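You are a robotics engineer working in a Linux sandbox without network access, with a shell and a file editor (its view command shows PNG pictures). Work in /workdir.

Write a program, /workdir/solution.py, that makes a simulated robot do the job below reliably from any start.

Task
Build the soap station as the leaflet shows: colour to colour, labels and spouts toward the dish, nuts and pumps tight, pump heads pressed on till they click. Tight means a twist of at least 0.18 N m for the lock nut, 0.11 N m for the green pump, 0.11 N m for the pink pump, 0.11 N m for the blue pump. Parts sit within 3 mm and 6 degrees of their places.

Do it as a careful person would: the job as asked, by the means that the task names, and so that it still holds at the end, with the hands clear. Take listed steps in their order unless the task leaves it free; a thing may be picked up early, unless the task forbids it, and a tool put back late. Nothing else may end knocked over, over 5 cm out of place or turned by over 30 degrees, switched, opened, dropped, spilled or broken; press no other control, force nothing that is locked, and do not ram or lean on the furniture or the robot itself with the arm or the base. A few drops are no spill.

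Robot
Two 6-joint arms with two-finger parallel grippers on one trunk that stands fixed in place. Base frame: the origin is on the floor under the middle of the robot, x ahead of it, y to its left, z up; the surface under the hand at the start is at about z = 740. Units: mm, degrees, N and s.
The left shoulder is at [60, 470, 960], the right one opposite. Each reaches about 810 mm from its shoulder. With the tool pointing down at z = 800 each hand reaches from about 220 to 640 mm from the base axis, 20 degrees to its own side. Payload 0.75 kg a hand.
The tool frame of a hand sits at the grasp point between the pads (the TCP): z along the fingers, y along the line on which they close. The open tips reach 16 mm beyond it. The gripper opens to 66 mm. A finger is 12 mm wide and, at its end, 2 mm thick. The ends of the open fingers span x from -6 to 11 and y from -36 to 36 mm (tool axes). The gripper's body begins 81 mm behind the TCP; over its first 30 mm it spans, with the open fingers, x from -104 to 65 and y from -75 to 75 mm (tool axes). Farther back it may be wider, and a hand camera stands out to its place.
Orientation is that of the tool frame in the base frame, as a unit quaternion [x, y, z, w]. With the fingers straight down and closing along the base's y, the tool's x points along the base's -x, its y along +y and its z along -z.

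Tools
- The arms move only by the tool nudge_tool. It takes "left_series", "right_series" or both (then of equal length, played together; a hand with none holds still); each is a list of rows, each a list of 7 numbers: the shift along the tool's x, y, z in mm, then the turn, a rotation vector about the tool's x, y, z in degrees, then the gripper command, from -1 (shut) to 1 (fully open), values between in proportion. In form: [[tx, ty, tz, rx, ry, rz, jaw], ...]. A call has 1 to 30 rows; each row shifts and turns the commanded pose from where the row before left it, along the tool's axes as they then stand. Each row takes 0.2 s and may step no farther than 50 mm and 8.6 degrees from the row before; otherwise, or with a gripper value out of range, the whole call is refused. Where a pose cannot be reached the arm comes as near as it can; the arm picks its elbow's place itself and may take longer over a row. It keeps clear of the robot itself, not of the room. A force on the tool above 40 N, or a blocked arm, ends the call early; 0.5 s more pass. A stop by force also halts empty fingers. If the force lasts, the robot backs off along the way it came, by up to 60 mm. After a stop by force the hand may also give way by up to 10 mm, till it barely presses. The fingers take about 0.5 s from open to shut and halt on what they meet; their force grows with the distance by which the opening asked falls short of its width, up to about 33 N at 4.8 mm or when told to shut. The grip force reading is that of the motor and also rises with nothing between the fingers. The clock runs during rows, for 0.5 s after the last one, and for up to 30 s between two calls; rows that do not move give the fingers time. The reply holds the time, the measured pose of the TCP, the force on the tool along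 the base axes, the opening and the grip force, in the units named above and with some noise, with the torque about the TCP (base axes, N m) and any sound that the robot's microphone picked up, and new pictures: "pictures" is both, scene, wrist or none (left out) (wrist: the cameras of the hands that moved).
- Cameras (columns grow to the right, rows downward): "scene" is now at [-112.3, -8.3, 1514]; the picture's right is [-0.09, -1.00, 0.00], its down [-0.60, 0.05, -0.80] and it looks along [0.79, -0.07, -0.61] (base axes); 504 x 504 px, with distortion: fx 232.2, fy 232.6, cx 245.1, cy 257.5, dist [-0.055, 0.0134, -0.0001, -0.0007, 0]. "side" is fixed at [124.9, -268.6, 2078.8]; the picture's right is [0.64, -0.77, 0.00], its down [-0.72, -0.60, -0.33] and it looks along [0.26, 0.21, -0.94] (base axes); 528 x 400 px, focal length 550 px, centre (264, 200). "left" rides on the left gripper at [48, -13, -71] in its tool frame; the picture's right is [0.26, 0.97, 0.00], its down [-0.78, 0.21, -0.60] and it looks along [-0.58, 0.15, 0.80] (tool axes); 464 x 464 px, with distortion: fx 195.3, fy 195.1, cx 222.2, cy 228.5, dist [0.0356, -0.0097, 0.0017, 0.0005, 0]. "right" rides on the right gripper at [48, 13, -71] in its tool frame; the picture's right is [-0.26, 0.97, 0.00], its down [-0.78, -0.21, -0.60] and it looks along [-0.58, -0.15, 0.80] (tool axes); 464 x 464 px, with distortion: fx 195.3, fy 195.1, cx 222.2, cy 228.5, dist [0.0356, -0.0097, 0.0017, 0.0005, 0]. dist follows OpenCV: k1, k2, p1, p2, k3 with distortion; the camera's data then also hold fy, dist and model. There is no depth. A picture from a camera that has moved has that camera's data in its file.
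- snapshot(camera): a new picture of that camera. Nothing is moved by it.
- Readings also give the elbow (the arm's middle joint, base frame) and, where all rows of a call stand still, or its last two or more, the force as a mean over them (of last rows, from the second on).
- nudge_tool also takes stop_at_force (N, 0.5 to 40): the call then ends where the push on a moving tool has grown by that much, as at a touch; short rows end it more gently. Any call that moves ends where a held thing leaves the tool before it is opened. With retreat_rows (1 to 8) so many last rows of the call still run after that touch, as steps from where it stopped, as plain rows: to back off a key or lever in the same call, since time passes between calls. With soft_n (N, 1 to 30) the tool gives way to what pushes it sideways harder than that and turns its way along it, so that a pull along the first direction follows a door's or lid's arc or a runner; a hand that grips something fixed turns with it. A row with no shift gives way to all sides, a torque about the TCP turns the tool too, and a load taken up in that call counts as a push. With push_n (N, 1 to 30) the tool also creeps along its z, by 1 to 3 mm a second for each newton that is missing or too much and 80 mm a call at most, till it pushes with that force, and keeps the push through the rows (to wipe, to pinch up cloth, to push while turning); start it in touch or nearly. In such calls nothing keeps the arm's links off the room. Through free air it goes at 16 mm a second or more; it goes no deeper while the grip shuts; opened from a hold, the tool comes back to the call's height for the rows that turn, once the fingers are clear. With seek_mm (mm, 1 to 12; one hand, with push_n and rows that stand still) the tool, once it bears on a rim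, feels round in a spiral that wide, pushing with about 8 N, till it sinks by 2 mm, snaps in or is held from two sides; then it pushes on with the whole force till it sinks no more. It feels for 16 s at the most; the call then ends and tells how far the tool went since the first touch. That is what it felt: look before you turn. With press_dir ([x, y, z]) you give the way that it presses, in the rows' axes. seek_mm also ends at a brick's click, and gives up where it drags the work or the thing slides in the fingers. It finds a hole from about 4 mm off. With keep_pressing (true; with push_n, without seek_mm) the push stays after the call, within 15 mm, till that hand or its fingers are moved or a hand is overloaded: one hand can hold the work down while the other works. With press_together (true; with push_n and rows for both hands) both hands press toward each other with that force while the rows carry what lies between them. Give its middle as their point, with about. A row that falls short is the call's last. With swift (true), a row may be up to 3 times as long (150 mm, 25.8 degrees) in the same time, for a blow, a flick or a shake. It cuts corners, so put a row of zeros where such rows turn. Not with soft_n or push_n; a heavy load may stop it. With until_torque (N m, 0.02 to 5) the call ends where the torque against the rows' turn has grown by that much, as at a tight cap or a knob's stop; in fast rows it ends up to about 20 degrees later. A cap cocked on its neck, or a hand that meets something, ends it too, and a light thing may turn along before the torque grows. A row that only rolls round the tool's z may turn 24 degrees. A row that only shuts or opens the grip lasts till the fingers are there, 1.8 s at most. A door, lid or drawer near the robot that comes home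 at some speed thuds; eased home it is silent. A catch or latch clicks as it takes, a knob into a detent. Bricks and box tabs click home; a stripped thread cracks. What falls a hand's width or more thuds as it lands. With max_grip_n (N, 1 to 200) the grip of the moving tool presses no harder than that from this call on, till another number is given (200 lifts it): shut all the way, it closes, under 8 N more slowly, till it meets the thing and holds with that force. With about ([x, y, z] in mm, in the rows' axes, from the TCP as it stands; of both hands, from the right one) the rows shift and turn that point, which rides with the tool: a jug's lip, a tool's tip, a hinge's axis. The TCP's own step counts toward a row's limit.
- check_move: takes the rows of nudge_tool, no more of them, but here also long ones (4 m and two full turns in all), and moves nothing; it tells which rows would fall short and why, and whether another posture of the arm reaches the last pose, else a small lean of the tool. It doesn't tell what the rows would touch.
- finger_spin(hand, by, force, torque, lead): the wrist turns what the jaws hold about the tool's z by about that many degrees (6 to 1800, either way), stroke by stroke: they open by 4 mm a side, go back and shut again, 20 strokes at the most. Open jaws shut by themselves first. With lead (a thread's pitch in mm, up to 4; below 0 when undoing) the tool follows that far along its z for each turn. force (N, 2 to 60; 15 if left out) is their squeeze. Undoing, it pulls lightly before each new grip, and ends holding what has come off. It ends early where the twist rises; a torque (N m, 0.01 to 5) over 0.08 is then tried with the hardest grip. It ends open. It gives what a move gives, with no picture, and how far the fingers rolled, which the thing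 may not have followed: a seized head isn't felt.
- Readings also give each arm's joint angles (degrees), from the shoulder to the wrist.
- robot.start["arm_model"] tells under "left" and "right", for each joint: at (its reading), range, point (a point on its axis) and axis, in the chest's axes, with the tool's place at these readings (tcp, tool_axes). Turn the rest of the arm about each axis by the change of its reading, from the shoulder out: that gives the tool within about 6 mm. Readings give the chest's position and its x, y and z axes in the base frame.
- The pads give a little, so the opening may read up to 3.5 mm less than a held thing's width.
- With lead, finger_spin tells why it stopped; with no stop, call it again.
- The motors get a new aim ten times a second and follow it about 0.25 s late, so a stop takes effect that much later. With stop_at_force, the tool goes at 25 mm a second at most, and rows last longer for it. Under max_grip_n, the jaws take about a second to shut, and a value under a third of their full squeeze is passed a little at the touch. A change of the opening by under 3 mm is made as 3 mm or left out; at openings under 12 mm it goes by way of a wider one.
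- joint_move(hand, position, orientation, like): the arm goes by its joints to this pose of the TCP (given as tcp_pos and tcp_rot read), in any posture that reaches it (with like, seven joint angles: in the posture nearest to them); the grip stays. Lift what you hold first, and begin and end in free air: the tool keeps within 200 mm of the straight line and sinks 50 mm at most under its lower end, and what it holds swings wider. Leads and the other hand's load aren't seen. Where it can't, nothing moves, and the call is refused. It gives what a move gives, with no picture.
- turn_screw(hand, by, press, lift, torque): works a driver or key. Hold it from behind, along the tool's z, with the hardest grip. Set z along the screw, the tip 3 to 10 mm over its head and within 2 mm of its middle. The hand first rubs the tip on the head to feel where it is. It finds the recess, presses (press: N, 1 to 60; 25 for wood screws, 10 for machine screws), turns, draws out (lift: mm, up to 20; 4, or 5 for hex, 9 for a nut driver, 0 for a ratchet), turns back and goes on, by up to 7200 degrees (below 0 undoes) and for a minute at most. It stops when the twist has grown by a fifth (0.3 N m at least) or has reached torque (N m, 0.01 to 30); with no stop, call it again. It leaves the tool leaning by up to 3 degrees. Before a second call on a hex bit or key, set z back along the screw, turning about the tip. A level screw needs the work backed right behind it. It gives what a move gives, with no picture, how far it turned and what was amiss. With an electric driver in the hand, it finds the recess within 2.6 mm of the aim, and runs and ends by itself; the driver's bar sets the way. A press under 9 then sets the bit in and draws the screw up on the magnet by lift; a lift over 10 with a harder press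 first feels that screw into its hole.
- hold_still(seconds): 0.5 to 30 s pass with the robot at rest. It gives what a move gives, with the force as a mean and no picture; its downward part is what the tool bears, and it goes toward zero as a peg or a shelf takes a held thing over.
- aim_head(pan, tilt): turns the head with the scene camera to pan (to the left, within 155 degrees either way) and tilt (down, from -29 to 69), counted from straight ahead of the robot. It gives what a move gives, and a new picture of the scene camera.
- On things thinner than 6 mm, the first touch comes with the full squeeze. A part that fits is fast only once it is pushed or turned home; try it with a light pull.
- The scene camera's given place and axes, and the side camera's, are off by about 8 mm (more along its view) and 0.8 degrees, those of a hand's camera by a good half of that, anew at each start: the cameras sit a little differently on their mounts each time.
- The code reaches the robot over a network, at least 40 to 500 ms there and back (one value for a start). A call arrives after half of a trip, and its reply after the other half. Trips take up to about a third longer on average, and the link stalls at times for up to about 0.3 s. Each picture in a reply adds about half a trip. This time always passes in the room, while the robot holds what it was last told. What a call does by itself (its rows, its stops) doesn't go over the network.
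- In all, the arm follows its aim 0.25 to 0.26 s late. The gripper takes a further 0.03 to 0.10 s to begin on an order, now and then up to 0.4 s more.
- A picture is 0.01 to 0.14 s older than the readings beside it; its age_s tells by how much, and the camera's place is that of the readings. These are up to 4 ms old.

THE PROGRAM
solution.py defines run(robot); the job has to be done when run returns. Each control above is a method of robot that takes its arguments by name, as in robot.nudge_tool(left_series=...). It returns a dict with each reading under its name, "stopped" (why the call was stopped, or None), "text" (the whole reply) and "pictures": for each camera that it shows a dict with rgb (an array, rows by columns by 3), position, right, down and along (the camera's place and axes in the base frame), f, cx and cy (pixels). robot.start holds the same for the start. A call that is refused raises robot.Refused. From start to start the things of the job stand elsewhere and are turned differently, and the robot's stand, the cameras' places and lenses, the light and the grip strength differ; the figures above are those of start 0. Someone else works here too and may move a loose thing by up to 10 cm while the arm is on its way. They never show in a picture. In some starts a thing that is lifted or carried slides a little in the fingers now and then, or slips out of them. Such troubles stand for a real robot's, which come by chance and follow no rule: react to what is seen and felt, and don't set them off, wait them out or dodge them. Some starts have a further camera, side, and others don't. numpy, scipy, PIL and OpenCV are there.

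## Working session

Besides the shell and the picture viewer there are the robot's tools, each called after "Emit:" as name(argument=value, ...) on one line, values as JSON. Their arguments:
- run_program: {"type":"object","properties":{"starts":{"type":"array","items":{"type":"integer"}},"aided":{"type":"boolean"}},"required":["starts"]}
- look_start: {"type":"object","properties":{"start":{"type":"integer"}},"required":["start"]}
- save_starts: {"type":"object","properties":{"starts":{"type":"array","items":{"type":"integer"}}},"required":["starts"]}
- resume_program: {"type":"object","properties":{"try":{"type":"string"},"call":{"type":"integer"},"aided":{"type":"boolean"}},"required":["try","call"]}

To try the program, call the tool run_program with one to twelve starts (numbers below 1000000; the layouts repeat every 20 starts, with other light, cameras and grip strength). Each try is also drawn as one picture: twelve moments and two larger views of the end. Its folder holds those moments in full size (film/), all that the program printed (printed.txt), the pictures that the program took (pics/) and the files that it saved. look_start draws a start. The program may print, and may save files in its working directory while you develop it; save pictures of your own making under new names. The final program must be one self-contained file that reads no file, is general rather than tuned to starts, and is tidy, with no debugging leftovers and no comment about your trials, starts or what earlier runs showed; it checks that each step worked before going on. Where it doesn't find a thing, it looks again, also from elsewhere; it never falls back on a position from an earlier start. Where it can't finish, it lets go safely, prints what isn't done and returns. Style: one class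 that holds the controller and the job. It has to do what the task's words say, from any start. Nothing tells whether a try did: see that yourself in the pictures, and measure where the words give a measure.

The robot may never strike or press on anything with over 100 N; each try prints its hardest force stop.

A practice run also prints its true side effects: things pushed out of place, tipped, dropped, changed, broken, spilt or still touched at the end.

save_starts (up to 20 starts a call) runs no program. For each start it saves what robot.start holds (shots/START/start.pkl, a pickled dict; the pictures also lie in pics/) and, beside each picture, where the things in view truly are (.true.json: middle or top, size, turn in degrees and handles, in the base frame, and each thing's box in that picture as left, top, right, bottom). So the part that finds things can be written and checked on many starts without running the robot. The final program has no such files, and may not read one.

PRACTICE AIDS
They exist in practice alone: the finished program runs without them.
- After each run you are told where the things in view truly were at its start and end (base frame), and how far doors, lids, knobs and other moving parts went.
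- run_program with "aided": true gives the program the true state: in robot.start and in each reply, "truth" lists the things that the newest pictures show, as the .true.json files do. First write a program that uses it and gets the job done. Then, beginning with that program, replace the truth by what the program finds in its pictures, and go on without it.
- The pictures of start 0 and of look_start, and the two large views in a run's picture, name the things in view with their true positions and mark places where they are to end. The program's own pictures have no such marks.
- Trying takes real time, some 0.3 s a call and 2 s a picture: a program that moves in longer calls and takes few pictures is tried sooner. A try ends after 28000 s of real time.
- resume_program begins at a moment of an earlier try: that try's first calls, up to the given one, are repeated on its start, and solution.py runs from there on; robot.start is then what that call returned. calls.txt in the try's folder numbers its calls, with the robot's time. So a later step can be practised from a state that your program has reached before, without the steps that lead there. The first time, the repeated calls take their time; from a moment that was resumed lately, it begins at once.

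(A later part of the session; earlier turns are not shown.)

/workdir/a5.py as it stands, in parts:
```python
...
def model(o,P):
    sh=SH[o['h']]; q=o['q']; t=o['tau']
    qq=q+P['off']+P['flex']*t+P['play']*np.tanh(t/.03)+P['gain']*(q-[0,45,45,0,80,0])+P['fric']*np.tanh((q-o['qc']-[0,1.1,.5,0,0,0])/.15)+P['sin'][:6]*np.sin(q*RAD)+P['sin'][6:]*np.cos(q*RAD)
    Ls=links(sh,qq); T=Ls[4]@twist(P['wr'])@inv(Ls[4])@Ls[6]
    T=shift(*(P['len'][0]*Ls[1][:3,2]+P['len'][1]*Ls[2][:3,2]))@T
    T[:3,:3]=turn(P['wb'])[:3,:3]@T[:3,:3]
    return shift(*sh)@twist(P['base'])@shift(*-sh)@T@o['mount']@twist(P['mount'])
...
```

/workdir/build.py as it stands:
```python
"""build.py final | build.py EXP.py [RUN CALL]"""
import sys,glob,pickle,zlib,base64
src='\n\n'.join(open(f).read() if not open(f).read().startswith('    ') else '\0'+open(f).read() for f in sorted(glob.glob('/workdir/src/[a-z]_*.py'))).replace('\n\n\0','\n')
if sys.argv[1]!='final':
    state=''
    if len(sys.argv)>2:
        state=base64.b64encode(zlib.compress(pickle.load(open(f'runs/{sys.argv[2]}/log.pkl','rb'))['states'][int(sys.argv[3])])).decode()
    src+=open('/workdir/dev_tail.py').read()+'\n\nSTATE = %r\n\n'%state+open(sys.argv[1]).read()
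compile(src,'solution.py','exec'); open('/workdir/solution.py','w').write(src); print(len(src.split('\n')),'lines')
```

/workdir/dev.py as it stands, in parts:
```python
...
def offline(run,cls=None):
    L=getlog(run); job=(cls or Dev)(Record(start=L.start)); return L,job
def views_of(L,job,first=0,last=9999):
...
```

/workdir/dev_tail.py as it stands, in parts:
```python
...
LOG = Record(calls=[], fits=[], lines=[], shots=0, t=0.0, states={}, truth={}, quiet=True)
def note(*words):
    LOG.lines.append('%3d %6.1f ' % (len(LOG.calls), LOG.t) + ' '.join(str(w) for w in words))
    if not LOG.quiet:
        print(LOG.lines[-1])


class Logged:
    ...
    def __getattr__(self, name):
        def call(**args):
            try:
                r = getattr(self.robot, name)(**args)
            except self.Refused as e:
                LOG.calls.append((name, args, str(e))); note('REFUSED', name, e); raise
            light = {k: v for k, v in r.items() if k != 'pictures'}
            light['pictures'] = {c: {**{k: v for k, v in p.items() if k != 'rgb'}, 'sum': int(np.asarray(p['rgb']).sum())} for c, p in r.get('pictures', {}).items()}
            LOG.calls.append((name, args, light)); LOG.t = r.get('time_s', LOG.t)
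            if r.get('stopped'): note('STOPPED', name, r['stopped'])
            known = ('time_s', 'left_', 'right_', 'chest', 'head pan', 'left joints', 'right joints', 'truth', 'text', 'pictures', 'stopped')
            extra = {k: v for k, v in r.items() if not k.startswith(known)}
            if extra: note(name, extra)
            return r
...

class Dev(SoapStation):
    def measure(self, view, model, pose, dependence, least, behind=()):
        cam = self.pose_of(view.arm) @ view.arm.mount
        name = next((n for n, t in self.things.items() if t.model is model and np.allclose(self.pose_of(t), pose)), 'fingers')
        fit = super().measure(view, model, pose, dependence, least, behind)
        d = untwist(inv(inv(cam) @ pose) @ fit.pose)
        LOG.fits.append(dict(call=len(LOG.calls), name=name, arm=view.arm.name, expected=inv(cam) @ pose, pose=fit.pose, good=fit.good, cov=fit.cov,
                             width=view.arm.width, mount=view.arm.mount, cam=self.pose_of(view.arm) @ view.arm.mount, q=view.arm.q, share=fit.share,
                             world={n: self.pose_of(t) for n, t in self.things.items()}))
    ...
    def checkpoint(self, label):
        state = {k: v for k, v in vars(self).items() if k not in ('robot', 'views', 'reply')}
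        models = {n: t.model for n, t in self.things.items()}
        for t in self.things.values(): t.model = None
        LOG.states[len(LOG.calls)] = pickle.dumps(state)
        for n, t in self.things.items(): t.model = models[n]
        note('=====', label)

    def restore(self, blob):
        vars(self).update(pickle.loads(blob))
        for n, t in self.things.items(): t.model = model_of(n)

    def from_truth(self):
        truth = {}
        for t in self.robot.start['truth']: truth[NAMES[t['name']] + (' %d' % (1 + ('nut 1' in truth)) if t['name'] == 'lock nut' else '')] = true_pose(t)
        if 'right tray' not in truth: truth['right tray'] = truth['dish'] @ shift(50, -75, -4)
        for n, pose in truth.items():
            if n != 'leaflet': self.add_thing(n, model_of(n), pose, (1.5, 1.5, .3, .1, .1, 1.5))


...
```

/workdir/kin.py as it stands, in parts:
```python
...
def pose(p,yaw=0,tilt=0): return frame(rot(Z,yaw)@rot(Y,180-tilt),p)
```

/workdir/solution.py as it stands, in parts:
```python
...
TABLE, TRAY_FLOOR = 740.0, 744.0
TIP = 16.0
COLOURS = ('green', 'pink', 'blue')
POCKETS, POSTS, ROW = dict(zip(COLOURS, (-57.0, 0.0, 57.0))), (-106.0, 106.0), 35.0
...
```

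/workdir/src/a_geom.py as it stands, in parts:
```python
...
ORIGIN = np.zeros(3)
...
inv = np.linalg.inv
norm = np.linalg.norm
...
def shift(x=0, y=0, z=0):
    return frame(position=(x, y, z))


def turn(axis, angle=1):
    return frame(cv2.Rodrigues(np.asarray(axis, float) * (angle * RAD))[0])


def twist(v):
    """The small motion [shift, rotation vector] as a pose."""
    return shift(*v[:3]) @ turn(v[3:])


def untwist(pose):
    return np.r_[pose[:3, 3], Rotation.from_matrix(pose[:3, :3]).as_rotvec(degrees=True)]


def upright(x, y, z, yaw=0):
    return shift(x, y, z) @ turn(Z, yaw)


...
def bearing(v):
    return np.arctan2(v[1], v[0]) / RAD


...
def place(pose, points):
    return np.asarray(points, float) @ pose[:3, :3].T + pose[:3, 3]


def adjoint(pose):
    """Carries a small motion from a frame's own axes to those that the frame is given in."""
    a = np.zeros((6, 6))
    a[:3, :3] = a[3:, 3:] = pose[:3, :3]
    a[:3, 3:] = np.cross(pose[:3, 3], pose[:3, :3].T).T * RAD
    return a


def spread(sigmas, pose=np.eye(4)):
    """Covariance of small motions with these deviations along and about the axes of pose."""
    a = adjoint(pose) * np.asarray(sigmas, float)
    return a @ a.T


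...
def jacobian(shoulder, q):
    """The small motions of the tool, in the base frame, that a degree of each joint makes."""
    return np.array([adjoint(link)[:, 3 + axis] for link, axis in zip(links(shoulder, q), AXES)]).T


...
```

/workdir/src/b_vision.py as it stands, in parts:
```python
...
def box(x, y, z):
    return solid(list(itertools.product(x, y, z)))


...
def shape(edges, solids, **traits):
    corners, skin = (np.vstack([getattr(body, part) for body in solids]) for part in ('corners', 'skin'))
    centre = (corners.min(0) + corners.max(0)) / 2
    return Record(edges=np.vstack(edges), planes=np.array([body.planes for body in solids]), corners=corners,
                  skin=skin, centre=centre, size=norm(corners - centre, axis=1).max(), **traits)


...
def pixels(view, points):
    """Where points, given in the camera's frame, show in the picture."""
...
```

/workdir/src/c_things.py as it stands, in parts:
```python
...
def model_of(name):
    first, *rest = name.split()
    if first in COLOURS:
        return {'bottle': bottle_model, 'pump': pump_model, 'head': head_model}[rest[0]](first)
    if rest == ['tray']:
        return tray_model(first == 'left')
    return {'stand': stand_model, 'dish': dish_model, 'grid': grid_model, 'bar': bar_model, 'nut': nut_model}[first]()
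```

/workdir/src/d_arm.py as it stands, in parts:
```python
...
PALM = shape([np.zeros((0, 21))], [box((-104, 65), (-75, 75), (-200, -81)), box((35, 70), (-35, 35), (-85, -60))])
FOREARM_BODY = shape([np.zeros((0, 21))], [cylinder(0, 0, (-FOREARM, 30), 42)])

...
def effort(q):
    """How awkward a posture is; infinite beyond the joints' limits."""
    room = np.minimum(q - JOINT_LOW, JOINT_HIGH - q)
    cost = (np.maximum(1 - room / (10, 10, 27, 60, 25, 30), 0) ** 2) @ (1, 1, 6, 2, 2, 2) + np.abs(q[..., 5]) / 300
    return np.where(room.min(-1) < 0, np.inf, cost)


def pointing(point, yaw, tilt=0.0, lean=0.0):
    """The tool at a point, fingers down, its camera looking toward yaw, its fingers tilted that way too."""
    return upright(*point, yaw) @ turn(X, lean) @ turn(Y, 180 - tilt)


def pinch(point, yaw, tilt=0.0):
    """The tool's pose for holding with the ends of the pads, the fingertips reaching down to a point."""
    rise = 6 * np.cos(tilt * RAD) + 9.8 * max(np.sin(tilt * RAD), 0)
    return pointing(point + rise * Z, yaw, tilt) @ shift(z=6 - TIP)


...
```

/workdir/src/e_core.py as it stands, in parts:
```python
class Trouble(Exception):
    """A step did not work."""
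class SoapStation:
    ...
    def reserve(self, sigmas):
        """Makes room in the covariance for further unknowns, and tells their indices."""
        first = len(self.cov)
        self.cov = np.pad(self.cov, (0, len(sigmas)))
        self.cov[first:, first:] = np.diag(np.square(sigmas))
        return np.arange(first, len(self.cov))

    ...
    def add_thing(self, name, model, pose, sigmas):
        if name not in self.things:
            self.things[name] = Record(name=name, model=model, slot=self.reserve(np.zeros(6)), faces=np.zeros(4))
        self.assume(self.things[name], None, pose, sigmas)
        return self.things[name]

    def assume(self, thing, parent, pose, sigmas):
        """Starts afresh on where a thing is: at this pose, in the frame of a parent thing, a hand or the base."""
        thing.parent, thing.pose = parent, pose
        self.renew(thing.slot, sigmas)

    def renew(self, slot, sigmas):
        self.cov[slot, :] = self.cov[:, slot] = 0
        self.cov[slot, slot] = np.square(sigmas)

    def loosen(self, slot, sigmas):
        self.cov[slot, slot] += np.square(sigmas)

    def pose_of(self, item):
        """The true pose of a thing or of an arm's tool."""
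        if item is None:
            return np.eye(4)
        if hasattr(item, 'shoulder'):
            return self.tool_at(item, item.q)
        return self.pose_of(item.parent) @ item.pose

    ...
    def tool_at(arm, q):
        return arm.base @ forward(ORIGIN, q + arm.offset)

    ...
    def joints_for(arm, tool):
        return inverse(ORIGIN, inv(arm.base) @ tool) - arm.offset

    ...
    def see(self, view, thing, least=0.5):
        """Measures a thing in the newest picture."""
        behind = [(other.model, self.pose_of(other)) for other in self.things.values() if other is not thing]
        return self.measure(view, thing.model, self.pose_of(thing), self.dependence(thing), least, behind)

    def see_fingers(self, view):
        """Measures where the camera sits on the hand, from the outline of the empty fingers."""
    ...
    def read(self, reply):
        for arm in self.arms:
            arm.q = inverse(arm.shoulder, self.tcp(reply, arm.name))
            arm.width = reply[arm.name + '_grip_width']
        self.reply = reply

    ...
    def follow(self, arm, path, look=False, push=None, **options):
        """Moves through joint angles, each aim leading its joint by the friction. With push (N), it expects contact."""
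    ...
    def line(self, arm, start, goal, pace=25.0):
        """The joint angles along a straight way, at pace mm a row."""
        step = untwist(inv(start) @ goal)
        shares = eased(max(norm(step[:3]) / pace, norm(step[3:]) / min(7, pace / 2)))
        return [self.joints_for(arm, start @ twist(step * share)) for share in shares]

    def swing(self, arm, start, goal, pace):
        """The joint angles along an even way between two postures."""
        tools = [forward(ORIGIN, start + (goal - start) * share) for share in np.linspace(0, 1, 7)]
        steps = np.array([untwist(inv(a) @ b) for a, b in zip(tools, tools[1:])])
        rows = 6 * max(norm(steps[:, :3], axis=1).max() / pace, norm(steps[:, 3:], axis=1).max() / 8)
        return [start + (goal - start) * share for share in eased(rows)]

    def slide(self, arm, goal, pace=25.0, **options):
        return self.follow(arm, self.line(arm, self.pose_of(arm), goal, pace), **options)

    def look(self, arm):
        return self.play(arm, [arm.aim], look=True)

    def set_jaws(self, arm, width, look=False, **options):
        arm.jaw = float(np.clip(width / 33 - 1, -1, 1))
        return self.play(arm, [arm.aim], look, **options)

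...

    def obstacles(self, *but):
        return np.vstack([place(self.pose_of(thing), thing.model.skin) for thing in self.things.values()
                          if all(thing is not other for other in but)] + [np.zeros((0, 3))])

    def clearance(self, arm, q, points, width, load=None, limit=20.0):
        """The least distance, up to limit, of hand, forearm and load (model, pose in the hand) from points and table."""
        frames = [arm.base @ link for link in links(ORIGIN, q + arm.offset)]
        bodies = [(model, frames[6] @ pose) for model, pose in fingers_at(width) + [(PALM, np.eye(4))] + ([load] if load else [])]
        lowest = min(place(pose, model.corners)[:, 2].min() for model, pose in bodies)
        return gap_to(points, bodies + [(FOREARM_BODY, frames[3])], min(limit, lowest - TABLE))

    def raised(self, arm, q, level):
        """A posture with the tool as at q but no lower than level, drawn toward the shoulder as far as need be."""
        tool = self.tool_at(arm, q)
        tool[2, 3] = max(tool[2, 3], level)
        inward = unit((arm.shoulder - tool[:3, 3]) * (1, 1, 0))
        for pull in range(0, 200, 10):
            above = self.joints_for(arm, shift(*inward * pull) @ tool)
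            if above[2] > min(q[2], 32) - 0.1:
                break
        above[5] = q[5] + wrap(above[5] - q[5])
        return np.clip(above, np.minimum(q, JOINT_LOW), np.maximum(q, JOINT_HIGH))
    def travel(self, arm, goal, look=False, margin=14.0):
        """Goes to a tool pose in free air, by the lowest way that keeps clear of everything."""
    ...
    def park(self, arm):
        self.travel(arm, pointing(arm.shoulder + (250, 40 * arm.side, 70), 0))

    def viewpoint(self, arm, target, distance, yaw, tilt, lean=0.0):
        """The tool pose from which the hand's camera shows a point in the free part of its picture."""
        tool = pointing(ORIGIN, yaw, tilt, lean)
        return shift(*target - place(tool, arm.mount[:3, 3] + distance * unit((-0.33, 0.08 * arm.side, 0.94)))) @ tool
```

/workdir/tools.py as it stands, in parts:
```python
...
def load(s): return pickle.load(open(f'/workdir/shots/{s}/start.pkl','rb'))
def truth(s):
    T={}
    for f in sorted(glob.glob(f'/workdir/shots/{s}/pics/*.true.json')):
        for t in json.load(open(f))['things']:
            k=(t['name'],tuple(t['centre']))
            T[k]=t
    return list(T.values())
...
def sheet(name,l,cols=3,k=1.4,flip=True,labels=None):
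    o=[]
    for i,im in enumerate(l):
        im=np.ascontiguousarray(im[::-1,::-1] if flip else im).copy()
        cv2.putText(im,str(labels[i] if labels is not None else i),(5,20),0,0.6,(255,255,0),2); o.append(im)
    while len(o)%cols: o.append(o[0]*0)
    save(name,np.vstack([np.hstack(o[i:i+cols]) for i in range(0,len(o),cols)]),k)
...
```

```bash
cd /workdir && cat >> src/d_arm.py <<'E'


def grips(width, low, yaws, at=(0, 0), tilts=range(-40, 51, 10), cost=0.0):
    """Ways to hold a thing, in its frame: across this width, with the fingertips low mm above its foot."""
    return [Record(pose=pinch(np.array([*at, low]), yaw, tilt), width=width, tilt=tilt, cost=cost + (tilt / 40) ** 2)
            for yaw in yaws for tilt in tilts]


ROUND, LENGTHWISE = range(0, 360, 15), (0, 180)
KINDS = {  # lift: how far it has to rise to come free; entry: how far above its seat it meets what takes it
    'stand': Record(lift=10, entry=0, grips=grips(59.7, 20, LENGTHWISE, (0, ROW), cost=0.1)
                    + [grip for x in (-28.5, 28.5) for grip in grips(11.1, 18, (-90, 90), (x, ROW), cost=0.5)]),
    'dish': Record(lift=30, entry=6, grips=grips(44, 7.5, LENGTHWISE)),
    'grid': Record(lift=30, entry=14, grips=grips(36, 12.5, LENGTHWISE)),
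    'bottle': Record(lift=35, entry=20, grips=grips(22, 88, ROUND)),
    'bar': Record(lift=40, entry=27.5, grips=grips(37.8, 0, LENGTHWISE)),
    'nut': Record(lift=30, entry=14, grips=grips(24.6, 3, ROUND)),
    'pump': Record(lift=95, entry=85, grips=grips(30, 3, ROUND)),
    'head': Record(lift=30, entry=11, grips=grips(22.8, 3, (-120, -105, -90, -75, -60))
                   + grips(22.8, 3, (60, 75, 90, 105, 120), cost=0.5)),
}
E
cat > src/f_handle.py <<'E'
    # ------------------------------------------------------------ choosing a grip

    def awkwardness(self, arm, tools, lift):
        """For an array of tool poses: how hard it is to be there and lift mm higher, with the jaws level."""
        cost = np.maximum(*(effort(self.joints_for(arm, shift(z=z) @ tools)) for z in (0, lift)))
        return np.where((np.abs(tools[..., 2, 1]) < 0.25) & (tools[..., 2, 2] < -0.6), cost, np.inf)

    def crowding(self, arm, tool, width, points):
        """How near the hand comes to other things on its way down to a tool pose."""
        gap = min(self.clearance(arm, self.joints_for(arm, shift(z=z) @ tool), points, width + 8, limit=6) for z in (0, 15, 40))
        return np.inf if gap < 0 else 3 * (1 - gap / 6) ** 2

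    def plan(self, thing, start, goals, arms, choice=None):
        """The best arm, grip and goal for taking a thing from the start pose to one of the goals."""
        kind, points, known = thing.kind, self.obstacles(thing), {}
        choice = choice or kind.grips
        poses, own = np.array([grip.pose for grip in choice]), np.array([grip.cost for grip in choice])
        costs = np.array([own + self.awkwardness(arm, start @ poses, kind.lift)
                          + self.awkwardness(arm, np.array(goals)[:, None] @ poses, kind.entry + 20) for arm in arms])
        best = Record(cost=np.inf)
        for index in np.argsort(costs, None):
            a, s, g = np.unravel_index(index, costs.shape)
            cost = costs[a, s, g]
            if cost >= best.cost:
                break
            for tool in (start @ poses[g], goals[s] @ poses[g]):
                key = a, (tool.round(2) + 0.0).tobytes()
                if key not in known and cost < best.cost:
                    known[key] = self.crowding(arms[a], tool, choice[g].width, points)
                cost += known.get(key, 0)
            if cost < best.cost:
                best = Record(cost=cost, arm=arms[a], grip=choice[g], goal=goals[s])
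        return best

    # ------------------------------------------------------------ taking and putting

    def miss(self, arm, goal):
        """How far the fingertips, or the foot of what they hold, lie to the side of where they would at goal."""
        points = np.array([(0, -20, TIP), (0, 20, TIP)])
        if arm.held:
            corners = arm.held.model.corners
            points = place(arm.held.pose, corners[corners[:, 2] < corners[:, 2].min() + 1])
        return norm((place(self.pose_of(arm), points) - place(goal, points))[:, :2], axis=1).max()

    def trim(self, arm, goal, point):
        """The joint angles that take out a small error at a point of the tool with the wrist alone."""
        tool = self.pose_of(arm)
        there = shift(*-place(tool, point))
        motion = adjoint(there @ arm.base) @ jacobian(ORIGIN, arm.q + arm.offset)
        error = untwist(there @ goal @ inv(there @ tool))
        rows = np.diag([1, 1, 0, 0.3, 0.3, 1])
        return arm.q + np.r_[0, 0, 0, np.linalg.lstsq(rows @ motion[:, 3:], rows @ error, rcond=None)[0]]

    def steer(self, arm, goal, watch, point=TIP * Z, tolerance=0.6, tries=4):
        """Brings the tool to goal(), which follows the estimate, looking at the watched things after each move."""
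        for _ in range(tries):
            error = untwist(inv(self.pose_of(arm) @ shift(*point)) @ goal() @ shift(*point))
            if norm(error[:3]) > 2.5 or norm(error[3:]) > 1.5:
                self.slide(arm, goal(), 15)
            view = self.follow(arm, [self.trim(arm, goal(), point)], look=True)
            fits = [self.see(view, thing) for thing in watch]
            if self.miss(arm, goal()) < tolerance:
                break
        return fits

    def lower(self, arm, depth, pace=6.0, push=None):
        """Goes straight down, and tells how far it fell short."""
        goal = shift(z=-depth) @ self.pose_of(arm)
        self.slide(arm, goal, pace, push=None if push is None else -push * Z)
        return self.pose_of(arm)[2, 3] - goal[2, 3]

    def take(self, arm, thing, grip):
        """Grips a thing where it is."""
        def above(height):
            return shift(z=height) @ self.pose_of(thing) @ grip.pose

        def height():
            return self.pose_of(arm)[2, 3] - above(0)[2, 3]

        top = place(self.pose_of(thing), thing.model.corners)[:, 2].max()
        clear = np.clip(top - place(above(0), TIP * Z)[2] + 8, 20, 50)
        arm.jaw = float(min((grip.width + 20) / 33 - 1, 1))
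        view = self.travel(arm, above(clear + 25), look=True)
        if not self.see(view, thing).good:
            raise Trouble(f'the {thing.name} is not where it was')
        self.steer(arm, lambda: above(clear), [thing], tolerance=1.5)
        points = self.obstacles(thing)
        spare = self.clearance(arm, self.joints_for(arm, above(0)), points, grip.width, limit=14)
        self.set_jaws(arm, grip.width + np.clip(1.3 * spare, 7, 18))
        self.steer(arm, lambda: above(0), [thing], tolerance=1.0, tries=2)
        if abs(height()) > 1:
            self.lower(arm, height())
        self.set_jaws(arm, 0)
        note('gripped', thing.name, arm.width, 'of', grip.width, untwist(inv(self.pose_of(arm)) @ above(0)))
        if not -4.5 < arm.width - grip.width < 2:
            raise Trouble(f'the {thing.name} is not in the fingers')
        slip = untwist(inv(self.pose_of(arm)) @ above(0)) * (1, 0, 1, 0, 1, 0)
        self.assume(thing, arm, twist(slip) @ inv(grip.pose), (0.7, 0.4, 0.5, 1, 2, 2), grip.pose)
        self.loosen(arm.slot[:6], 0.05)
        arm.held = thing

    def release(self, arm, parent, sigmas=(1, 1, 1, 1, 1, 2)):
        """Opens the fingers and draws the hand up, clear of the thing."""
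        thing = arm.held
        self.assume(thing, parent, inv(self.pose_of(parent)) @ self.pose_of(thing), sigmas)
        arm.held = None
        self.set_jaws(arm, arm.width + 12)
        return self.slide(arm, shift(z=40) @ self.pose_of(arm), 12, look=True)

    def bring(self, arm, parent, seat, watch):
        """Carries the held thing to just above where it enters its seat."""
        thing = arm.held
        foot = thing.model.corners[:, 2].min()

        def above(height):
            return shift(z=thing.kind.entry + height) @ self.pose_of(parent) @ seat @ inv(thing.pose)

        view = self.slide(arm, shift(z=thing.kind.lift) @ self.pose_of(arm), 12, look=True)
        self.see(view, thing)
        view = self.travel(arm, above(20), look=True)
        for other in (*watch, thing):
            self.see(view, other)
        self.steer(arm, lambda: above(4), [*watch, thing], place(thing.pose, foot * Z))
        return self.pose_of(arm)[2, 3] - above(0)[2, 3]
E
python - <<'E'
p='/workdir/src/e_core.py'; s=open(p).read()
s=s.replace('''            self.things[name] = Record(name=name, model=model, slot=self.reserve(np.zeros(6)), faces=np.zeros(4))''','''            kind = next((KINDS[word] for word in name.split() if word in KINDS), None)
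            self.things[name] = Record(name=name, model=model, kind=kind, slot=self.reserve(np.zeros(6)), faces=np.zeros(4))''')
s=s.replace('''    def assume(self, thing, parent, pose, sigmas):''','''    def assume(self, thing, parent, pose, sigmas, about=np.eye(4)):''')
s=s.replace("        self.renew(thing.slot, sigmas)\n\n    def renew(self, slot, sigmas):","        self.renew(thing.slot, 0)\n        self.cov[np.ix_(thing.slot, thing.slot)] = spread(sigmas, about)\n\n    def renew(self, slot, sigmas):")
open(p,'w').write(s)
p='/workdir/dev_tail.py'; s=open(p).read()
s=s.replace("for t in self.things.values(): t.model = None\n        LOG","for t in self.things.values(): t.model = t.kind = None\n        LOG")
s=s.replace("        for n, t in self.things.items(): t.model = models[n]\n","        self.relink()\n").replace("        models = {n: t.model for n, t in self.things.items()}\n","")
s=s.replace("        for n, t in self.things.items(): t.model = model_of(n)\n","        self.relink()\n\n    def relink(self):\n        for n, t in self.things.items(): t.model, t.kind = model_of(n), next((KINDS[w] for w in n.split() if w in KINDS), None)\n")
s=s.replace("known = ('time_s', 'left_', 'right_',","known = ('time_s', 'left_', 'right_', 'head pan',")
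s=s.replace("    def from_truth(self):",'''    def obstacles(self, *but):
        wall = place(shift(self.things['left tray'].pose[0, 3] + 225, 0, TABLE), WALL.skin)
        return np.vstack([super().obstacles(*but), wall])

    def calibrate(s, n=6):
        rng = np.random.default_rng(0); T = s.things
        for a in s.arms:
            s.follow(a, s.swing(a, a.q, s.joints_for(a, pointing(a.shoulder + (250, 40 * a.side, 70), 0)), 44))
        for a in s.arms:
            target = T['stand'].pose[:3, 3] + (0, 0, 20); pts = s.obstacles(); Q = []
            for k in range(400):
                yaw = bearing(target - a.shoulder) + rng.uniform(-160, 160)
                q = s.joints_for(a, s.viewpoint(a, target, rng.uniform(250, 340), yaw, rng.uniform(-10, 35), rng.uniform(-18, 18)))
                if effort(q) < 2 and s.clearance(a, q, pts, 66, None, 40) >= 40: Q.append(q)
                if len(Q) == n: break
            Q.sort(key=lambda q: q[5] * (1 if a.q[5] < 0 else -1))
            for q in Q:
                v = s.travel(a, s.tool_at(a, q), look=True); s.see_fingers(v); s.see(v, T['stand'], .6)
            s.park(a)

    def from_truth(self):''')
s=s.replace("class Dev(SoapStation):","WALL = shape([np.zeros((0, 21))], [box((0, 4), (-400, 500), (0, 270))])\n\n\nclass Dev(SoapStation):")
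s=s.replace("    def from_truth(self):\n        truth = {}","    def from_truth(self):\n        truth = {}")
s=s.replace("(1.5, 1.5, .3, .1, .1, 1.5))","(1.5, 1.5, .3, .1, .1, 1.5) if n == 'stand' else (3, 3, .4, .2, .2, 3))")
open(p,'w').write(s)
E
cat > x2.py <<'E'
def experiment(s):
    s.from_truth(); T=s.things; st=T['stand']; s.calibrate(); s.checkpoint('calibrated')
    def move(name,seat,push=3):
        t=T[name]; per=t.model.period if 'bottle' not in name else 360
        goals=[s.pose_of(st)@seat@turn(Z,a) for a in range(0,360,per or 15)]
        p=s.plan(t,s.pose_of(t),goals,s.arms); note('plan',name,p.cost,getattr(p,'arm',st).name,getattr(p,'grip',Record(tilt=None)).tilt)
        a=p.arm
        for o in s.arms:
            if o is not a and norm(s.pose_of(o)[:2,3]-o.shoulder[:2])>300: s.park(o)
        seat=inv(s.pose_of(st))@p.goal
        s.take(a,t,p.grip)
        h=s.bring(a,st,seat,[st]); note('hover',h,untwist(inv(s.pose_of(st)@seat)@s.pose_of(t)))
        r=s.lower(a,h+min(5,t.kind.entry),3); note('short',r,untwist(inv(s.pose_of(st)@seat)@s.pose_of(t)))
        r=s.lower(a,(inv(s.pose_of(st)@seat)@s.pose_of(t))[2,3],5,push); note('short',r,untwist(inv(s.pose_of(st)@seat)@s.pose_of(t)))
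        v=s.look(a); s.see(v,st); s.see(v,t); note('seated',untwist(inv(s.pose_of(st)@seat)@s.pose_of(t)))
        v=s.release(a,st); s.see(v,st); s.see(v,t); note('left',untwist(inv(s.pose_of(st)@seat)@s.pose_of(t)))
        s.checkpoint(name)
    move('dish',shift(0,-34,12)); move('grid',shift(0,-34,14.4))
    for c in COLOURS: move(c+' bottle',shift(POCKETS[c],ROW,12))
    move('bar',shift(0,ROW,97))
E
python build.py x2.py && python fake.py 9 2>&1 | tail -12
```

```text
1155 lines
  File "solution.py", line 1124, in run
    experiment(job)
    ~~~~~~~~~~^^^^^
  File "solution.py", line 1152, in experiment
    move('dish',shift(0,-34,12)); move('grid',shift(0,-34,14.4))
    ~~~~^^^^^^^^^^^^^^^^^^^^^^^^
  File "solution.py", line 1141, in move
    a=p.arm
      ^^^^^
AttributeError: 'types.SimpleNamespace' object has no attribute 'arm'

 16   45.4 cpu 4
```

```bash
cd /workdir && cat > t9.py <<'E'
from dev import *
def mk(n):
    st=load(n); st['truth']=truth(n); j=Dev(Record(start=st)); j.from_truth(); return j
if __name__=='__main__':
  for n in (9,13,14,12):
    s=mk(n); T=s.things; st=T['stand']
    for name,seat in [('dish',shift(0,-34,12)),('bar',shift(0,ROW,97)),('nut 1',shift(106,ROW,105)),('nut 2',shift(-106,ROW,105))]+[(c+' bottle',shift(POCKETS[c],ROW,12)) for c in COLOURS]+[(c+' pump',shift(POCKETS[c],ROW,109)) for c in COLOURS]+[(c+' head',shift(POCKETS[c],ROW,136)) for c in COLOURS]:
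        t=T[name]; per=t.model.period if 'bottle' not in name else 360
        goals=[s.pose_of(st)@seat@turn(Z,a) for a in range(0,360,per or 15)]
        t0=time.time(); p=s.plan(t,s.pose_of(t),goals,s.arms); print(n,name,round(p.cost,2),(p.arm.name,p.grip.tilt) if p.cost<99 else '', round(time.time()-t0,2),end=' | ')
    print()
E
python t9.py
```

```text
Traceback (most recent call last):
  File "/workdir/t9.py", line 1, in <module>
    from dev import *
  File "/workdir/dev.py", line 2, in <module>
    for _f in sorted(glob.glob('/workdir/src/[a-z]_*.py')): exec(compile(open(_f).read(),_f,'exec'))
                                                                 ~~~~~~~^^^^^^^^^^^^^^^^^^^^^^^^^^^
  File "/workdir/src/f_handle.py", line 3
    def awkwardness(self, arm, tools, lift):
IndentationError: unexpected indent
```

```bash
cd /workdir && python - <<'E'
s=open('dev.py').read()
s=s.replace("for _f in sorted(glob.glob('/workdir/src/[a-z]_*.py')): exec(compile(open(_f).read(),_f,'exec'))","open('/tmp/all.py','w').write('\\n'.join(open(_f).read() for _f in sorted(glob.glob('/workdir/src/[a-z]_*.py')))); exec(compile(open('/tmp/all.py').read(),'/tmp/all.py','exec'))")
open('dev.py','w').write(s)
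E
python t9.py
```

```text
9 dish inf  0.18 | 9 bar 0.7 ('right', -20) 0.02 | 9 nut 1 1.26 ('right', 30) 0.03 | 9 nut 2 0.03 ('right', 0) 0.03 | 9 green bottle 1.14 ('left', 30) 0.02 | 9 pink bottle 0.54 ('left', 10) 0.02 | 9 blue bottle 0.48 ('left', 0) 0.01 | 9 green pump 1.77 ('left', 30) 0.41 | 9 pink pump 1.2 ('left', 20) 0.51 | 9 blue pump 1.01 ('left', 0) 0.7 | 9 green head inf  0.11 | 9 pink head inf  0.35 | 9 blue head 4.57 ('left', -30) 0.72 | 
13 dish 4.19 ('right', 10) 0.3 | 13 bar 0.24 ('right', 0) 0.02 | 13 nut 1 0.52 ('right', 20) 0.03 | 13 nut 2 0.02 ('right', 0) 0.03 | 13 green bottle 7.25 ('left', 40) 0.02 | 13 pink bottle 0.96 ('left', 30) 0.02 | 13 blue bottle 0.62 ('left', 10) 0.02 | 13 green pump 3.7 ('left', 50) 0.22 | 13 pink pump 1.52 ('left', 30) 0.14 | 13 blue pump 1.41 ('left', 20) 0.48 | 13 green head inf  0.01 | 13 pink head inf  0.07 | 13 blue head 9.94 ('left', -40) 0.33 | 
14 dish 1.85 ('right', 10) 0.23 | 14 bar 0.91 ('right', -20) 0.02 | 14 nut 1 1.48 ('right', 40) 0.05 | 14 nut 2 0.03 ('right', 0) 0.03 | 14 green bottle 0.46 ('left', -10) 0.01 | 14 pink bottle 0.56 ('left', 10) 0.01 | 14 blue bottle 0.71 ('left', 20) 0.02 | 14 green pump 0.84 ('left', 10) 0.38 | 14 pink pump 1.21 ('left', 20) 0.52 | 14 blue pump 1.56 ('left', 20) 0.37 | 14 green head inf  0.47 | 14 pink head inf  0.36 | 14 blue head 4.68 ('left', 30) 0.26 | 
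12 dish inf  0.13 | 12 bar inf  0.0 | 12 nut 1 0.4 ('right', 20) 0.03 | 12 nut 2 inf  0.01 | 12 green bottle 0.12 ('left', 10) 0.02 | 12 pink bottle 0.45 ('left', 20) 0.02 | 12 blue bottle 0.91 ('left', 20) 0.02 | 12 green pump 0.85 ('left', 10) 0.36 | 12 pink pump 1.2 ('left', 20) 0.35 | 12 blue pump 1.49 ('left', 30) 0.11 | 12 green head 1.36 ('left', -30) 0.22 | 12 pink head 1.99 ('left', -30) 0.14 | 12 blue head 4.69 ('left', 30) 0.08 | 
```

```bash
cd /workdir && cat > t10.py <<'E'
from t9 import *
s=mk(9); T=s.things; st=T['stand']; t=T['dish']; a=s.arms[1]
for g in t.kind.grips:
    o=[]
    for P in (s.pose_of(t),s.pose_of(st)@shift(0,-34,12),s.pose_of(st)@upright(0,-34,12,180)):
        q=s.joints_for(a,P@g.pose); o+= [effort(q),s.clearance(a,q,s.obstacles(t),g.width+8,limit=6)]
    print(g.tilt,np.array(o))
E
python t10.py
```

```text
-40 [  0.08   0.98    inf  -2.07   0.71 -12.  ]
-30 [  0.09   4.43    inf  -1.74   2.01 -12.  ]
-20 [  0.09   4.88    inf   0.01    inf -12.  ]
-10 [ 0.11  5.18   inf -2.25   inf -2.7 ]
0 [ 0.14  5.39   inf -1.84   inf -1.26]
10 [ 0.22  5.14   inf -2.68   inf -2.5 ]
20 [0.62 4.89  inf 0.13  inf 0.47]
30 [ 1.22  4.77  1.81 -9.75   inf -1.61]
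40 [  2.26   4.13   0.59 -12.      inf  -1.42]
50 [   inf   3.38   0.76 -12.      inf  -3.51]
-40 [  2.     3.56   0.71 -12.      inf  -2.07]
-30 [  1.13   4.33   2.01 -12.      inf  -1.74]
-20 [  0.73   4.67    inf -12.      inf   0.01]
-10 [ 0.46  5.04   inf -2.7    inf -2.25]
0 [ 0.47  5.39   inf -1.26   inf -1.84]
10 [ 0.68  5.29   inf -2.5    inf -2.68]
20 [0.91 5.03  inf 0.47  inf 0.13]
30 [ 1.07  4.6    inf -1.61  1.81 -9.75]
40 [  1.14   4.      inf  -1.42   0.59 -12.  ]
50 [  1.42  -0.57    inf  -3.51   0.76 -12.  ]
```

```bash
cd /workdir && cat > x3.py <<'E'
def experiment(s):
    L,R=s.arms
    for a in s.arms:
        s.follow(a, s.swing(a, a.q, s.joints_for(a, pointing(a.shoulder + (250, 40 * a.side, 70), 0)), 44))
    def go(a,T,look=False):
        q=s.joints_for(a,T); note(a.name,q); return s.follow(a,s.swing(a,a.q,q,44),look)
    go(L,s.viewpoint(L,np.array([330,-90,1100.]),250,-65,52))
    for yaw,tilt in ((25,0),(115,0),(-65,0),(115,85)):
        go(R,pointing(np.array([330,-90,1000.+tilt*1.2]),yaw,tilt)); s.look(L)
E
python build.py x3.py && python fake.py 9 2>&1 | tail -12
```

```text
1144 lines
  2    6.8 left [-65.05   2.77  81.44   0.05  43.79  -0.07]
  3   11.0 right [54.63 32.98 60.22 -0.   86.8  29.63]
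  5   16.0 right [ 54.63  32.98  60.22   0.    86.8  -60.37]
  7   20.8 right [ 54.63  32.98  60.22  -0.    86.8  119.63]
  9   27.8 right [  29.43   25.19   87.82   87.11   83.98 -112.67]
 11   35.8 cpu 0
```

Emit:
run_program(starts=[12])

```text
start 12: the program ran to its end; ended at 37 s after 11 calls; force stops 0; side effects: none; picture: runs/009_start12/film.png
truly, at the start (base frame, mm): soap station stand middle [470.0, 78.0, 800.0], turned -92.0 degrees; drip dish middle [426.0, -100.0, 752.0], turned 0.0 degrees; drip grid middle [426.0, -175.0, 754.0], turned 0.0 degrees; lock bar middle [476.0, -247.0, 760.0], turned 0.0 degrees; green pump bottle middle [512.0, 301.0, 800.0], turned -90.0 degrees; pink pump bottle middle [512.0, 449.0, 800.0], turned -90.0 degrees; blue pump bottle middle [512.0, 375.0, 800.0], turned -90.0 degrees; lock nut middle [546.0, -105.0, 753.0], turned -90.0 degrees; lock nut middle [546.0, -173.0, 753.0], turned -90.0 degrees; green pump middle [440.0, 375.0, 802.0], turned -90.0 degrees; green pump head middle [367.0, 300.0, 753.0], turned -25.0 degrees; pink pump middle [440.0, 301.0, 802.0], turned -90.0 degrees; pink pump head middle [367.0, 374.0, 753.0], turned -25.0 degrees; blue pump middle [440.0, 449.0, 802.0], turned -90.0 degrees; blue pump head middle [367.0, 448.0, 753.0], turned -25.0 degrees; pump bottle tray middle [476.0, 375.0, 779.0], turned -90.0 degrees
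truly, at the end (base frame, mm): soap station stand middle [470.0, 78.0, 800.0], turned -92.0 degrees; drip dish middle [426.0, -100.0, 752.0], turned 0.0 degrees; drip grid middle [426.0, -175.0, 754.0], turned 0.0 degrees; lock bar middle [476.0, -247.0, 760.0], turned 0.0 degrees; green pump bottle middle [512.0, 301.0, 800.0], turned -90.0 degrees; pink pump bottle middle [512.0, 449.0, 800.0], turned -90.0 degrees; blue pump bottle middle [512.0, 375.0, 800.0], turned -90.0 degrees; lock nut middle [546.0, -105.0, 753.0], turned -90.0 degrees; lock nut middle [546.0, -173.0, 753.0], turned -90.0 degrees; green pump middle [440.0, 375.0, 802.0], turned -90.0 degrees; green pump head middle [367.0, 300.0, 753.0], turned -25.0 degrees; pink pump middle [440.0, 301.0, 802.0], turned -90.0 degrees; pink pump head middle [367.0, 374.0, 753.0], turned -25.0 degrees; blue pump middle [440.0, 449.0, 802.0], turned -90.0 degrees; blue pump head middle [367.0, 448.0, 753.0], turned -25.0 degrees; soap stand tray middle [476.0, -175.0, 748.0], turned -90.0 degrees
```

```bash
cd /workdir && cat > t11.py <<'E'
from dev import *
L,job=offline('009_start12'); ims=[]
for v in views_of(L,job):
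    R=job.arms[1]; T=inv(job.pose_of(v.arm)@v.arm.mount)@job.pose_of(R); k=2.6
    im=cv2.resize(v.rgb.clip(0,255).astype('uint8'),None,fx=k,fy=k,interpolation=cv2.INTER_CUBIC)
    im=(255*(im/255)**.6).astype('uint8')
    def P(p): return tuple(((pixels(v,place(T,np.array(p,float)))+.5)*k).astype(int))
    for z in (16,-81,-111,-150,-200):
        for a,b,c in (((-104,0,z),(65,0,z),(255,255,0)),((0,-75,z),(0,75,z),(0,255,255))):
            cv2.line(im,P(a),P(b),c,1)
        for x in range(-100,61,20): cv2.circle(im,P((x,0,z)),2,(255,0,0) if x else (255,255,255),-1)
        for y in range(-60,61,20): cv2.circle(im,P((0,y,z)),2,(0,0,255) if y else (255,255,255),-1)
    ims.append(cv2.getRectSubPix(im,(700,700),tuple(map(float,P((-15,0,-90))))))
sheet('a',ims,2,1)
E
python t11.py
```

```text
(no output)
```

View /workdir/v/a.png

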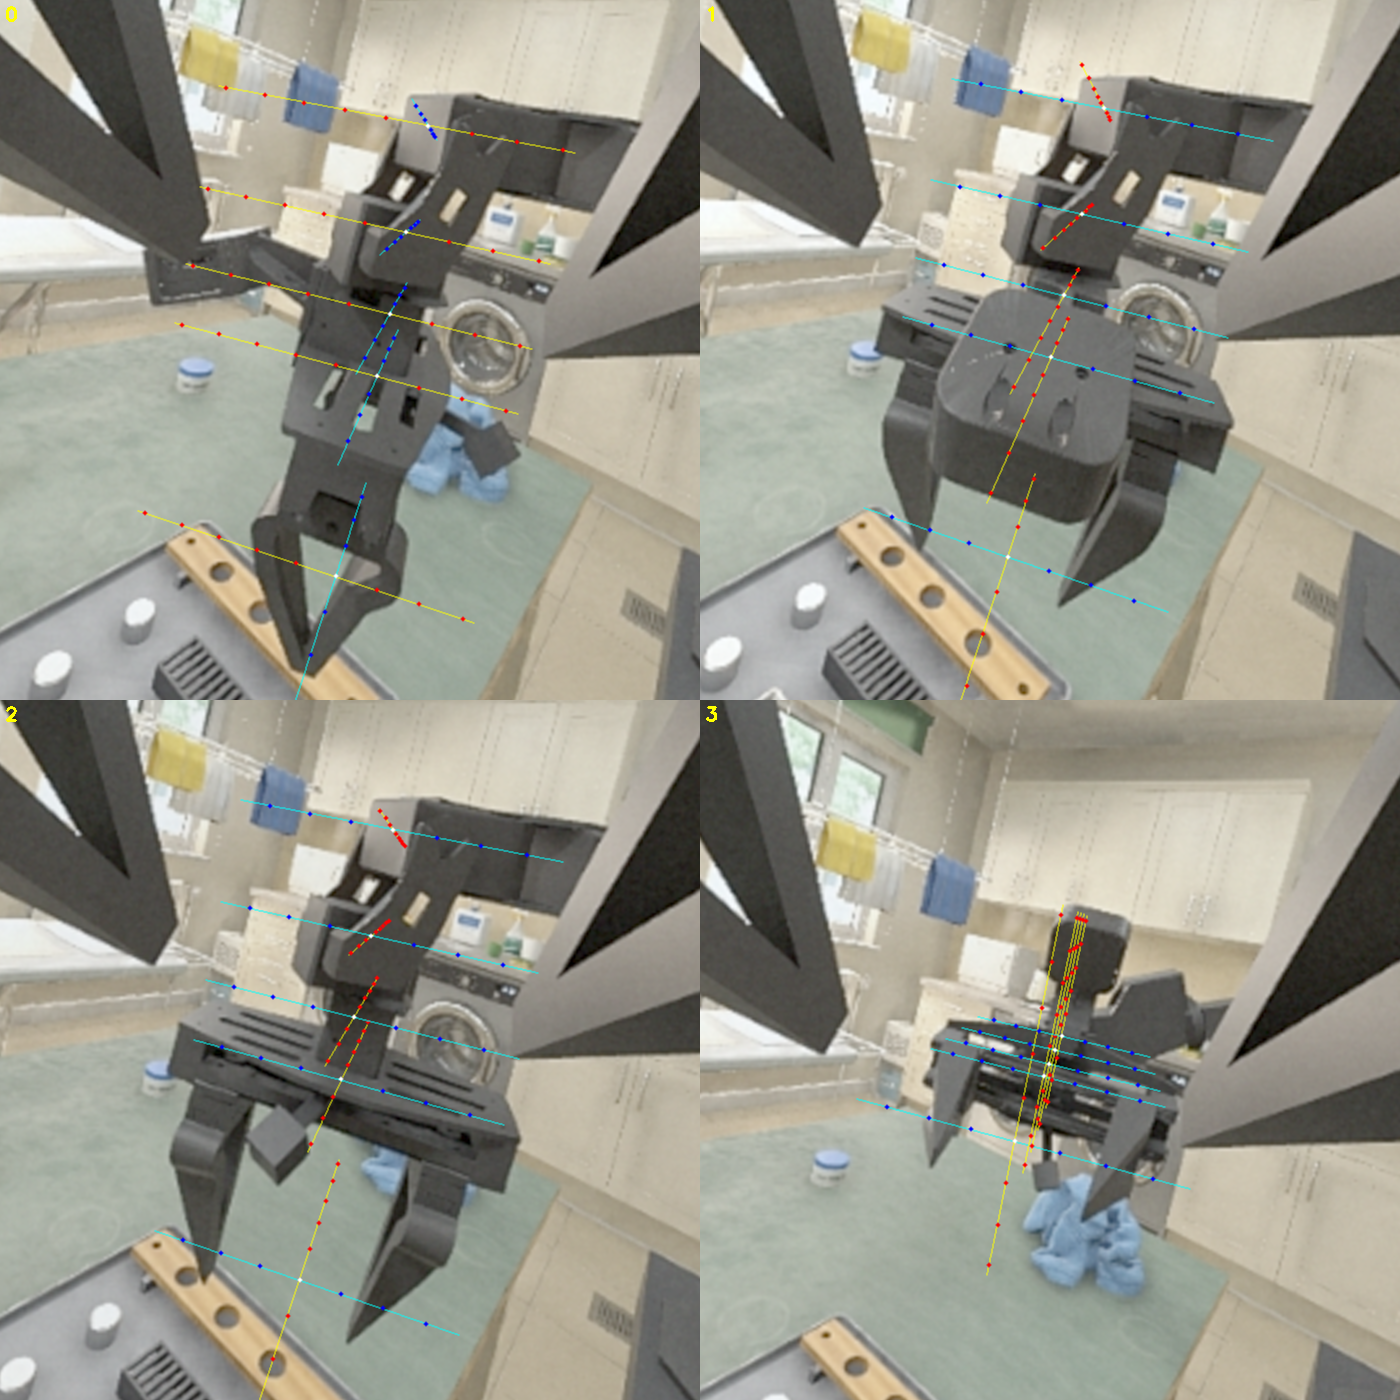

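```bash
cd /workdir && python - <<'E'
p='/workdir/src/d_arm.py'; s=open(p).read()
a=s.index("PALM = "); b=s.index("FOREARM_BODY")
s=s[:a]+'''PALM = shape([np.zeros((0, 21))], [box((-28, 28), (-78, 78), (-110, -64)), box((-108, -20), (-29, 29), (-138, -79)),
                                   box((20, 68), (-29, 29), (-94, -58)), box((-38, 38), (-38, 38), (-225, -105))])
'''+s[b:]
open(p,'w').write(s)
E
python t9.py; python build.py x2.py && python fake.py 14 2>&1 | tail -12
```

```text
9 dish 4.25 ('right', 40) 0.19 | 9 bar 0.7 ('right', -20) 0.02 | 9 nut 1 1.26 ('right', 30) 0.03 | 9 nut 2 0.03 ('right', 0) 0.03 | 9 green bottle 1.14 ('left', 30) 0.02 | 9 pink bottle 0.54 ('left', 10) 0.02 | 9 blue bottle 0.48 ('left', 0) 0.01 | 9 green pump 1.77 ('left', 30) 0.45 | 9 pink pump 1.2 ('left', 20) 0.59 | 9 blue pump 1.01 ('left', 0) 0.74 | 9 green head inf  0.11 | 9 pink head inf  0.37 | 9 blue head 4.57 ('left', -30) 0.8 | 
13 dish 2.79 ('right', -20) 0.2 | 13 bar 0.24 ('right', 0) 0.02 | 13 nut 1 0.52 ('right', 20) 0.03 | 13 nut 2 0.02 ('right', 0) 0.03 | 13 green bottle 6.84 ('left', -40) 0.02 | 13 pink bottle 0.96 ('left', 30) 0.02 | 13 blue bottle 0.62 ('left', 10) 0.02 | 13 green pump 3.7 ('left', 50) 0.23 | 13 pink pump 1.52 ('left', 30) 0.15 | 13 blue pump 1.41 ('left', 20) 0.54 | 13 green head inf  0.01 | 13 pink head inf  0.07 | 13 blue head 9.94 ('left', -40) 0.37 | 
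14 dish 1.85 ('right', 10) 0.25 | 14 bar 0.91 ('right', -20) 0.02 | 14 nut 1 1.48 ('right', 40) 0.05 | 14 nut 2 0.03 ('right', 0) 0.03 | 14 green bottle 0.46 ('left', -10) 0.02 | 14 pink bottle 0.56 ('left', 10) 0.02 | 14 blue bottle 0.71 ('left', 20) 0.02 | 14 green pump 0.84 ('left', 10) 0.41 | 14 pink pump 1.21 ('left', 20) 0.56 | 14 blue pump 1.56 ('left', 20) 0.41 | 14 green head inf  0.52 | 14 pink head inf  0.36 | 14 blue head 4.68 ('left', 30) 0.25 | 
12 dish 3.49 ('right', 40) 0.11 | 12 bar inf  0.0 | 12 nut 1 0.41 ('right', 20) 0.04 | 12 nut 2 inf  0.01 | 12 green bottle 0.12 ('left', 10) 0.01 | 12 pink bottle 0.45 ('left', 20) 0.02 | 12 blue bottle 0.91 ('left', 20) 0.02 | 12 green pump 0.85 ('left', 10) 0.35 | 12 pink pump 1.2 ('left', 20) 0.39 | 12 blue pump 1.49 ('left', 30) 0.12 | 12 green head 1.15 ('left', -30) 0.16 | 12 pink head 2.78 ('left', 20) 0.23 | 12 blue head 7.08 ('left', 30) 0.18 | 
1156 lines
    ~~~~~~~~~~^^^^^
  File "solution.py", line 1153, in experiment
    move('dish',shift(0,-34,12)); move('grid',shift(0,-34,14.4))
    ~~~~^^^^^^^^^^^^^^^^^^^^^^^^
  File "solution.py", line 1146, in move
    s.take(a,t,p.grip)
    ~~~~~~^^^^^^^^^^^^
  File "solution.py", line 975, in take
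    raise Trouble(f'the {thing.name} is not where it was')
sol.Trouble: the dish is not where it was

 17   52.2 cpu 4
```

Emit:
run_program(starts=[14], aided=true)

```text
start 14: the program ran to its end; ended at 266 s after 139 calls; force stops 0; side effects: none; picture: runs/010_start14/film.png
truly, at the start (base frame, mm): soap station stand middle [427.0, -15.0, 800.0], turned 13.0 degrees; drip dish middle [376.0, -200.0, 752.0], turned 0.0 degrees; drip grid middle [376.0, -275.0, 754.0], turned 0.0 degrees; lock bar middle [426.0, -347.0, 760.0], turned 0.0 degrees; green pump bottle middle [462.0, 201.0, 800.0], turned -90.0 degrees; pink pump bottle middle [462.0, 349.0, 800.0], turned -90.0 degrees; blue pump bottle middle [462.0, 275.0, 800.0], turned -90.0 degrees; lock nut middle [517.0, -211.0, 753.0], turned 86.0 degrees; lock nut middle [495.0, -259.0, 753.0], turned 79.0 degrees; green pump middle [390.0, 275.0, 802.0], turned -90.0 degrees; green pump head middle [317.0, 200.0, 753.0], turned -25.0 degrees; pink pump middle [390.0, 201.0, 802.0], turned -90.0 degrees; pink pump head middle [317.0, 274.0, 753.0], turned -25.0 degrees; blue pump middle [390.0, 349.0, 802.0], turned -90.0 degrees; blue pump head middle [317.0, 348.0, 753.0], turned -25.0 degrees; pump bottle tray middle [426.0, 275.0, 779.0], turned -90.0 degrees
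truly, at the end (base frame, mm): soap station stand middle [427.0, -15.0, 800.0], turned 13.0 degrees; drip dish middle [435.0, -48.0, 760.0], turned 13.0 degrees; drip grid middle [433.0, -41.0, 768.0], turned -167.0 degrees; lock bar middle [427.0, 27.0, 868.0], turned -167.0 degrees; green pump bottle middle [364.0, 6.0, 808.0], turned 13.0 degrees; pink pump bottle middle [419.0, 19.0, 808.0], turned 14.0 degrees; blue pump bottle middle [475.0, 32.0, 808.0], turned 13.0 degrees; lock nut middle [517.0, -211.0, 753.0], turned 86.0 degrees; lock nut middle [495.0, -259.0, 753.0], turned 79.0 degrees; green pump middle [390.0, 275.0, 802.0], turned -90.0 degrees; green pump head middle [317.0, 200.0, 753.0], turned -25.0 degrees; pink pump middle [390.0, 201.0, 802.0], turned -90.0 degrees; pink pump head middle [317.0, 274.0, 753.0], turned -25.0 degrees; blue pump middle [390.0, 349.0, 802.0], turned -90.0 degrees; blue pump head middle [317.0, 348.0, 753.0], turned -25.0 degrees; pump bottle tray middle [426.0, 275.0, 779.0], turned -90.0 degrees
```

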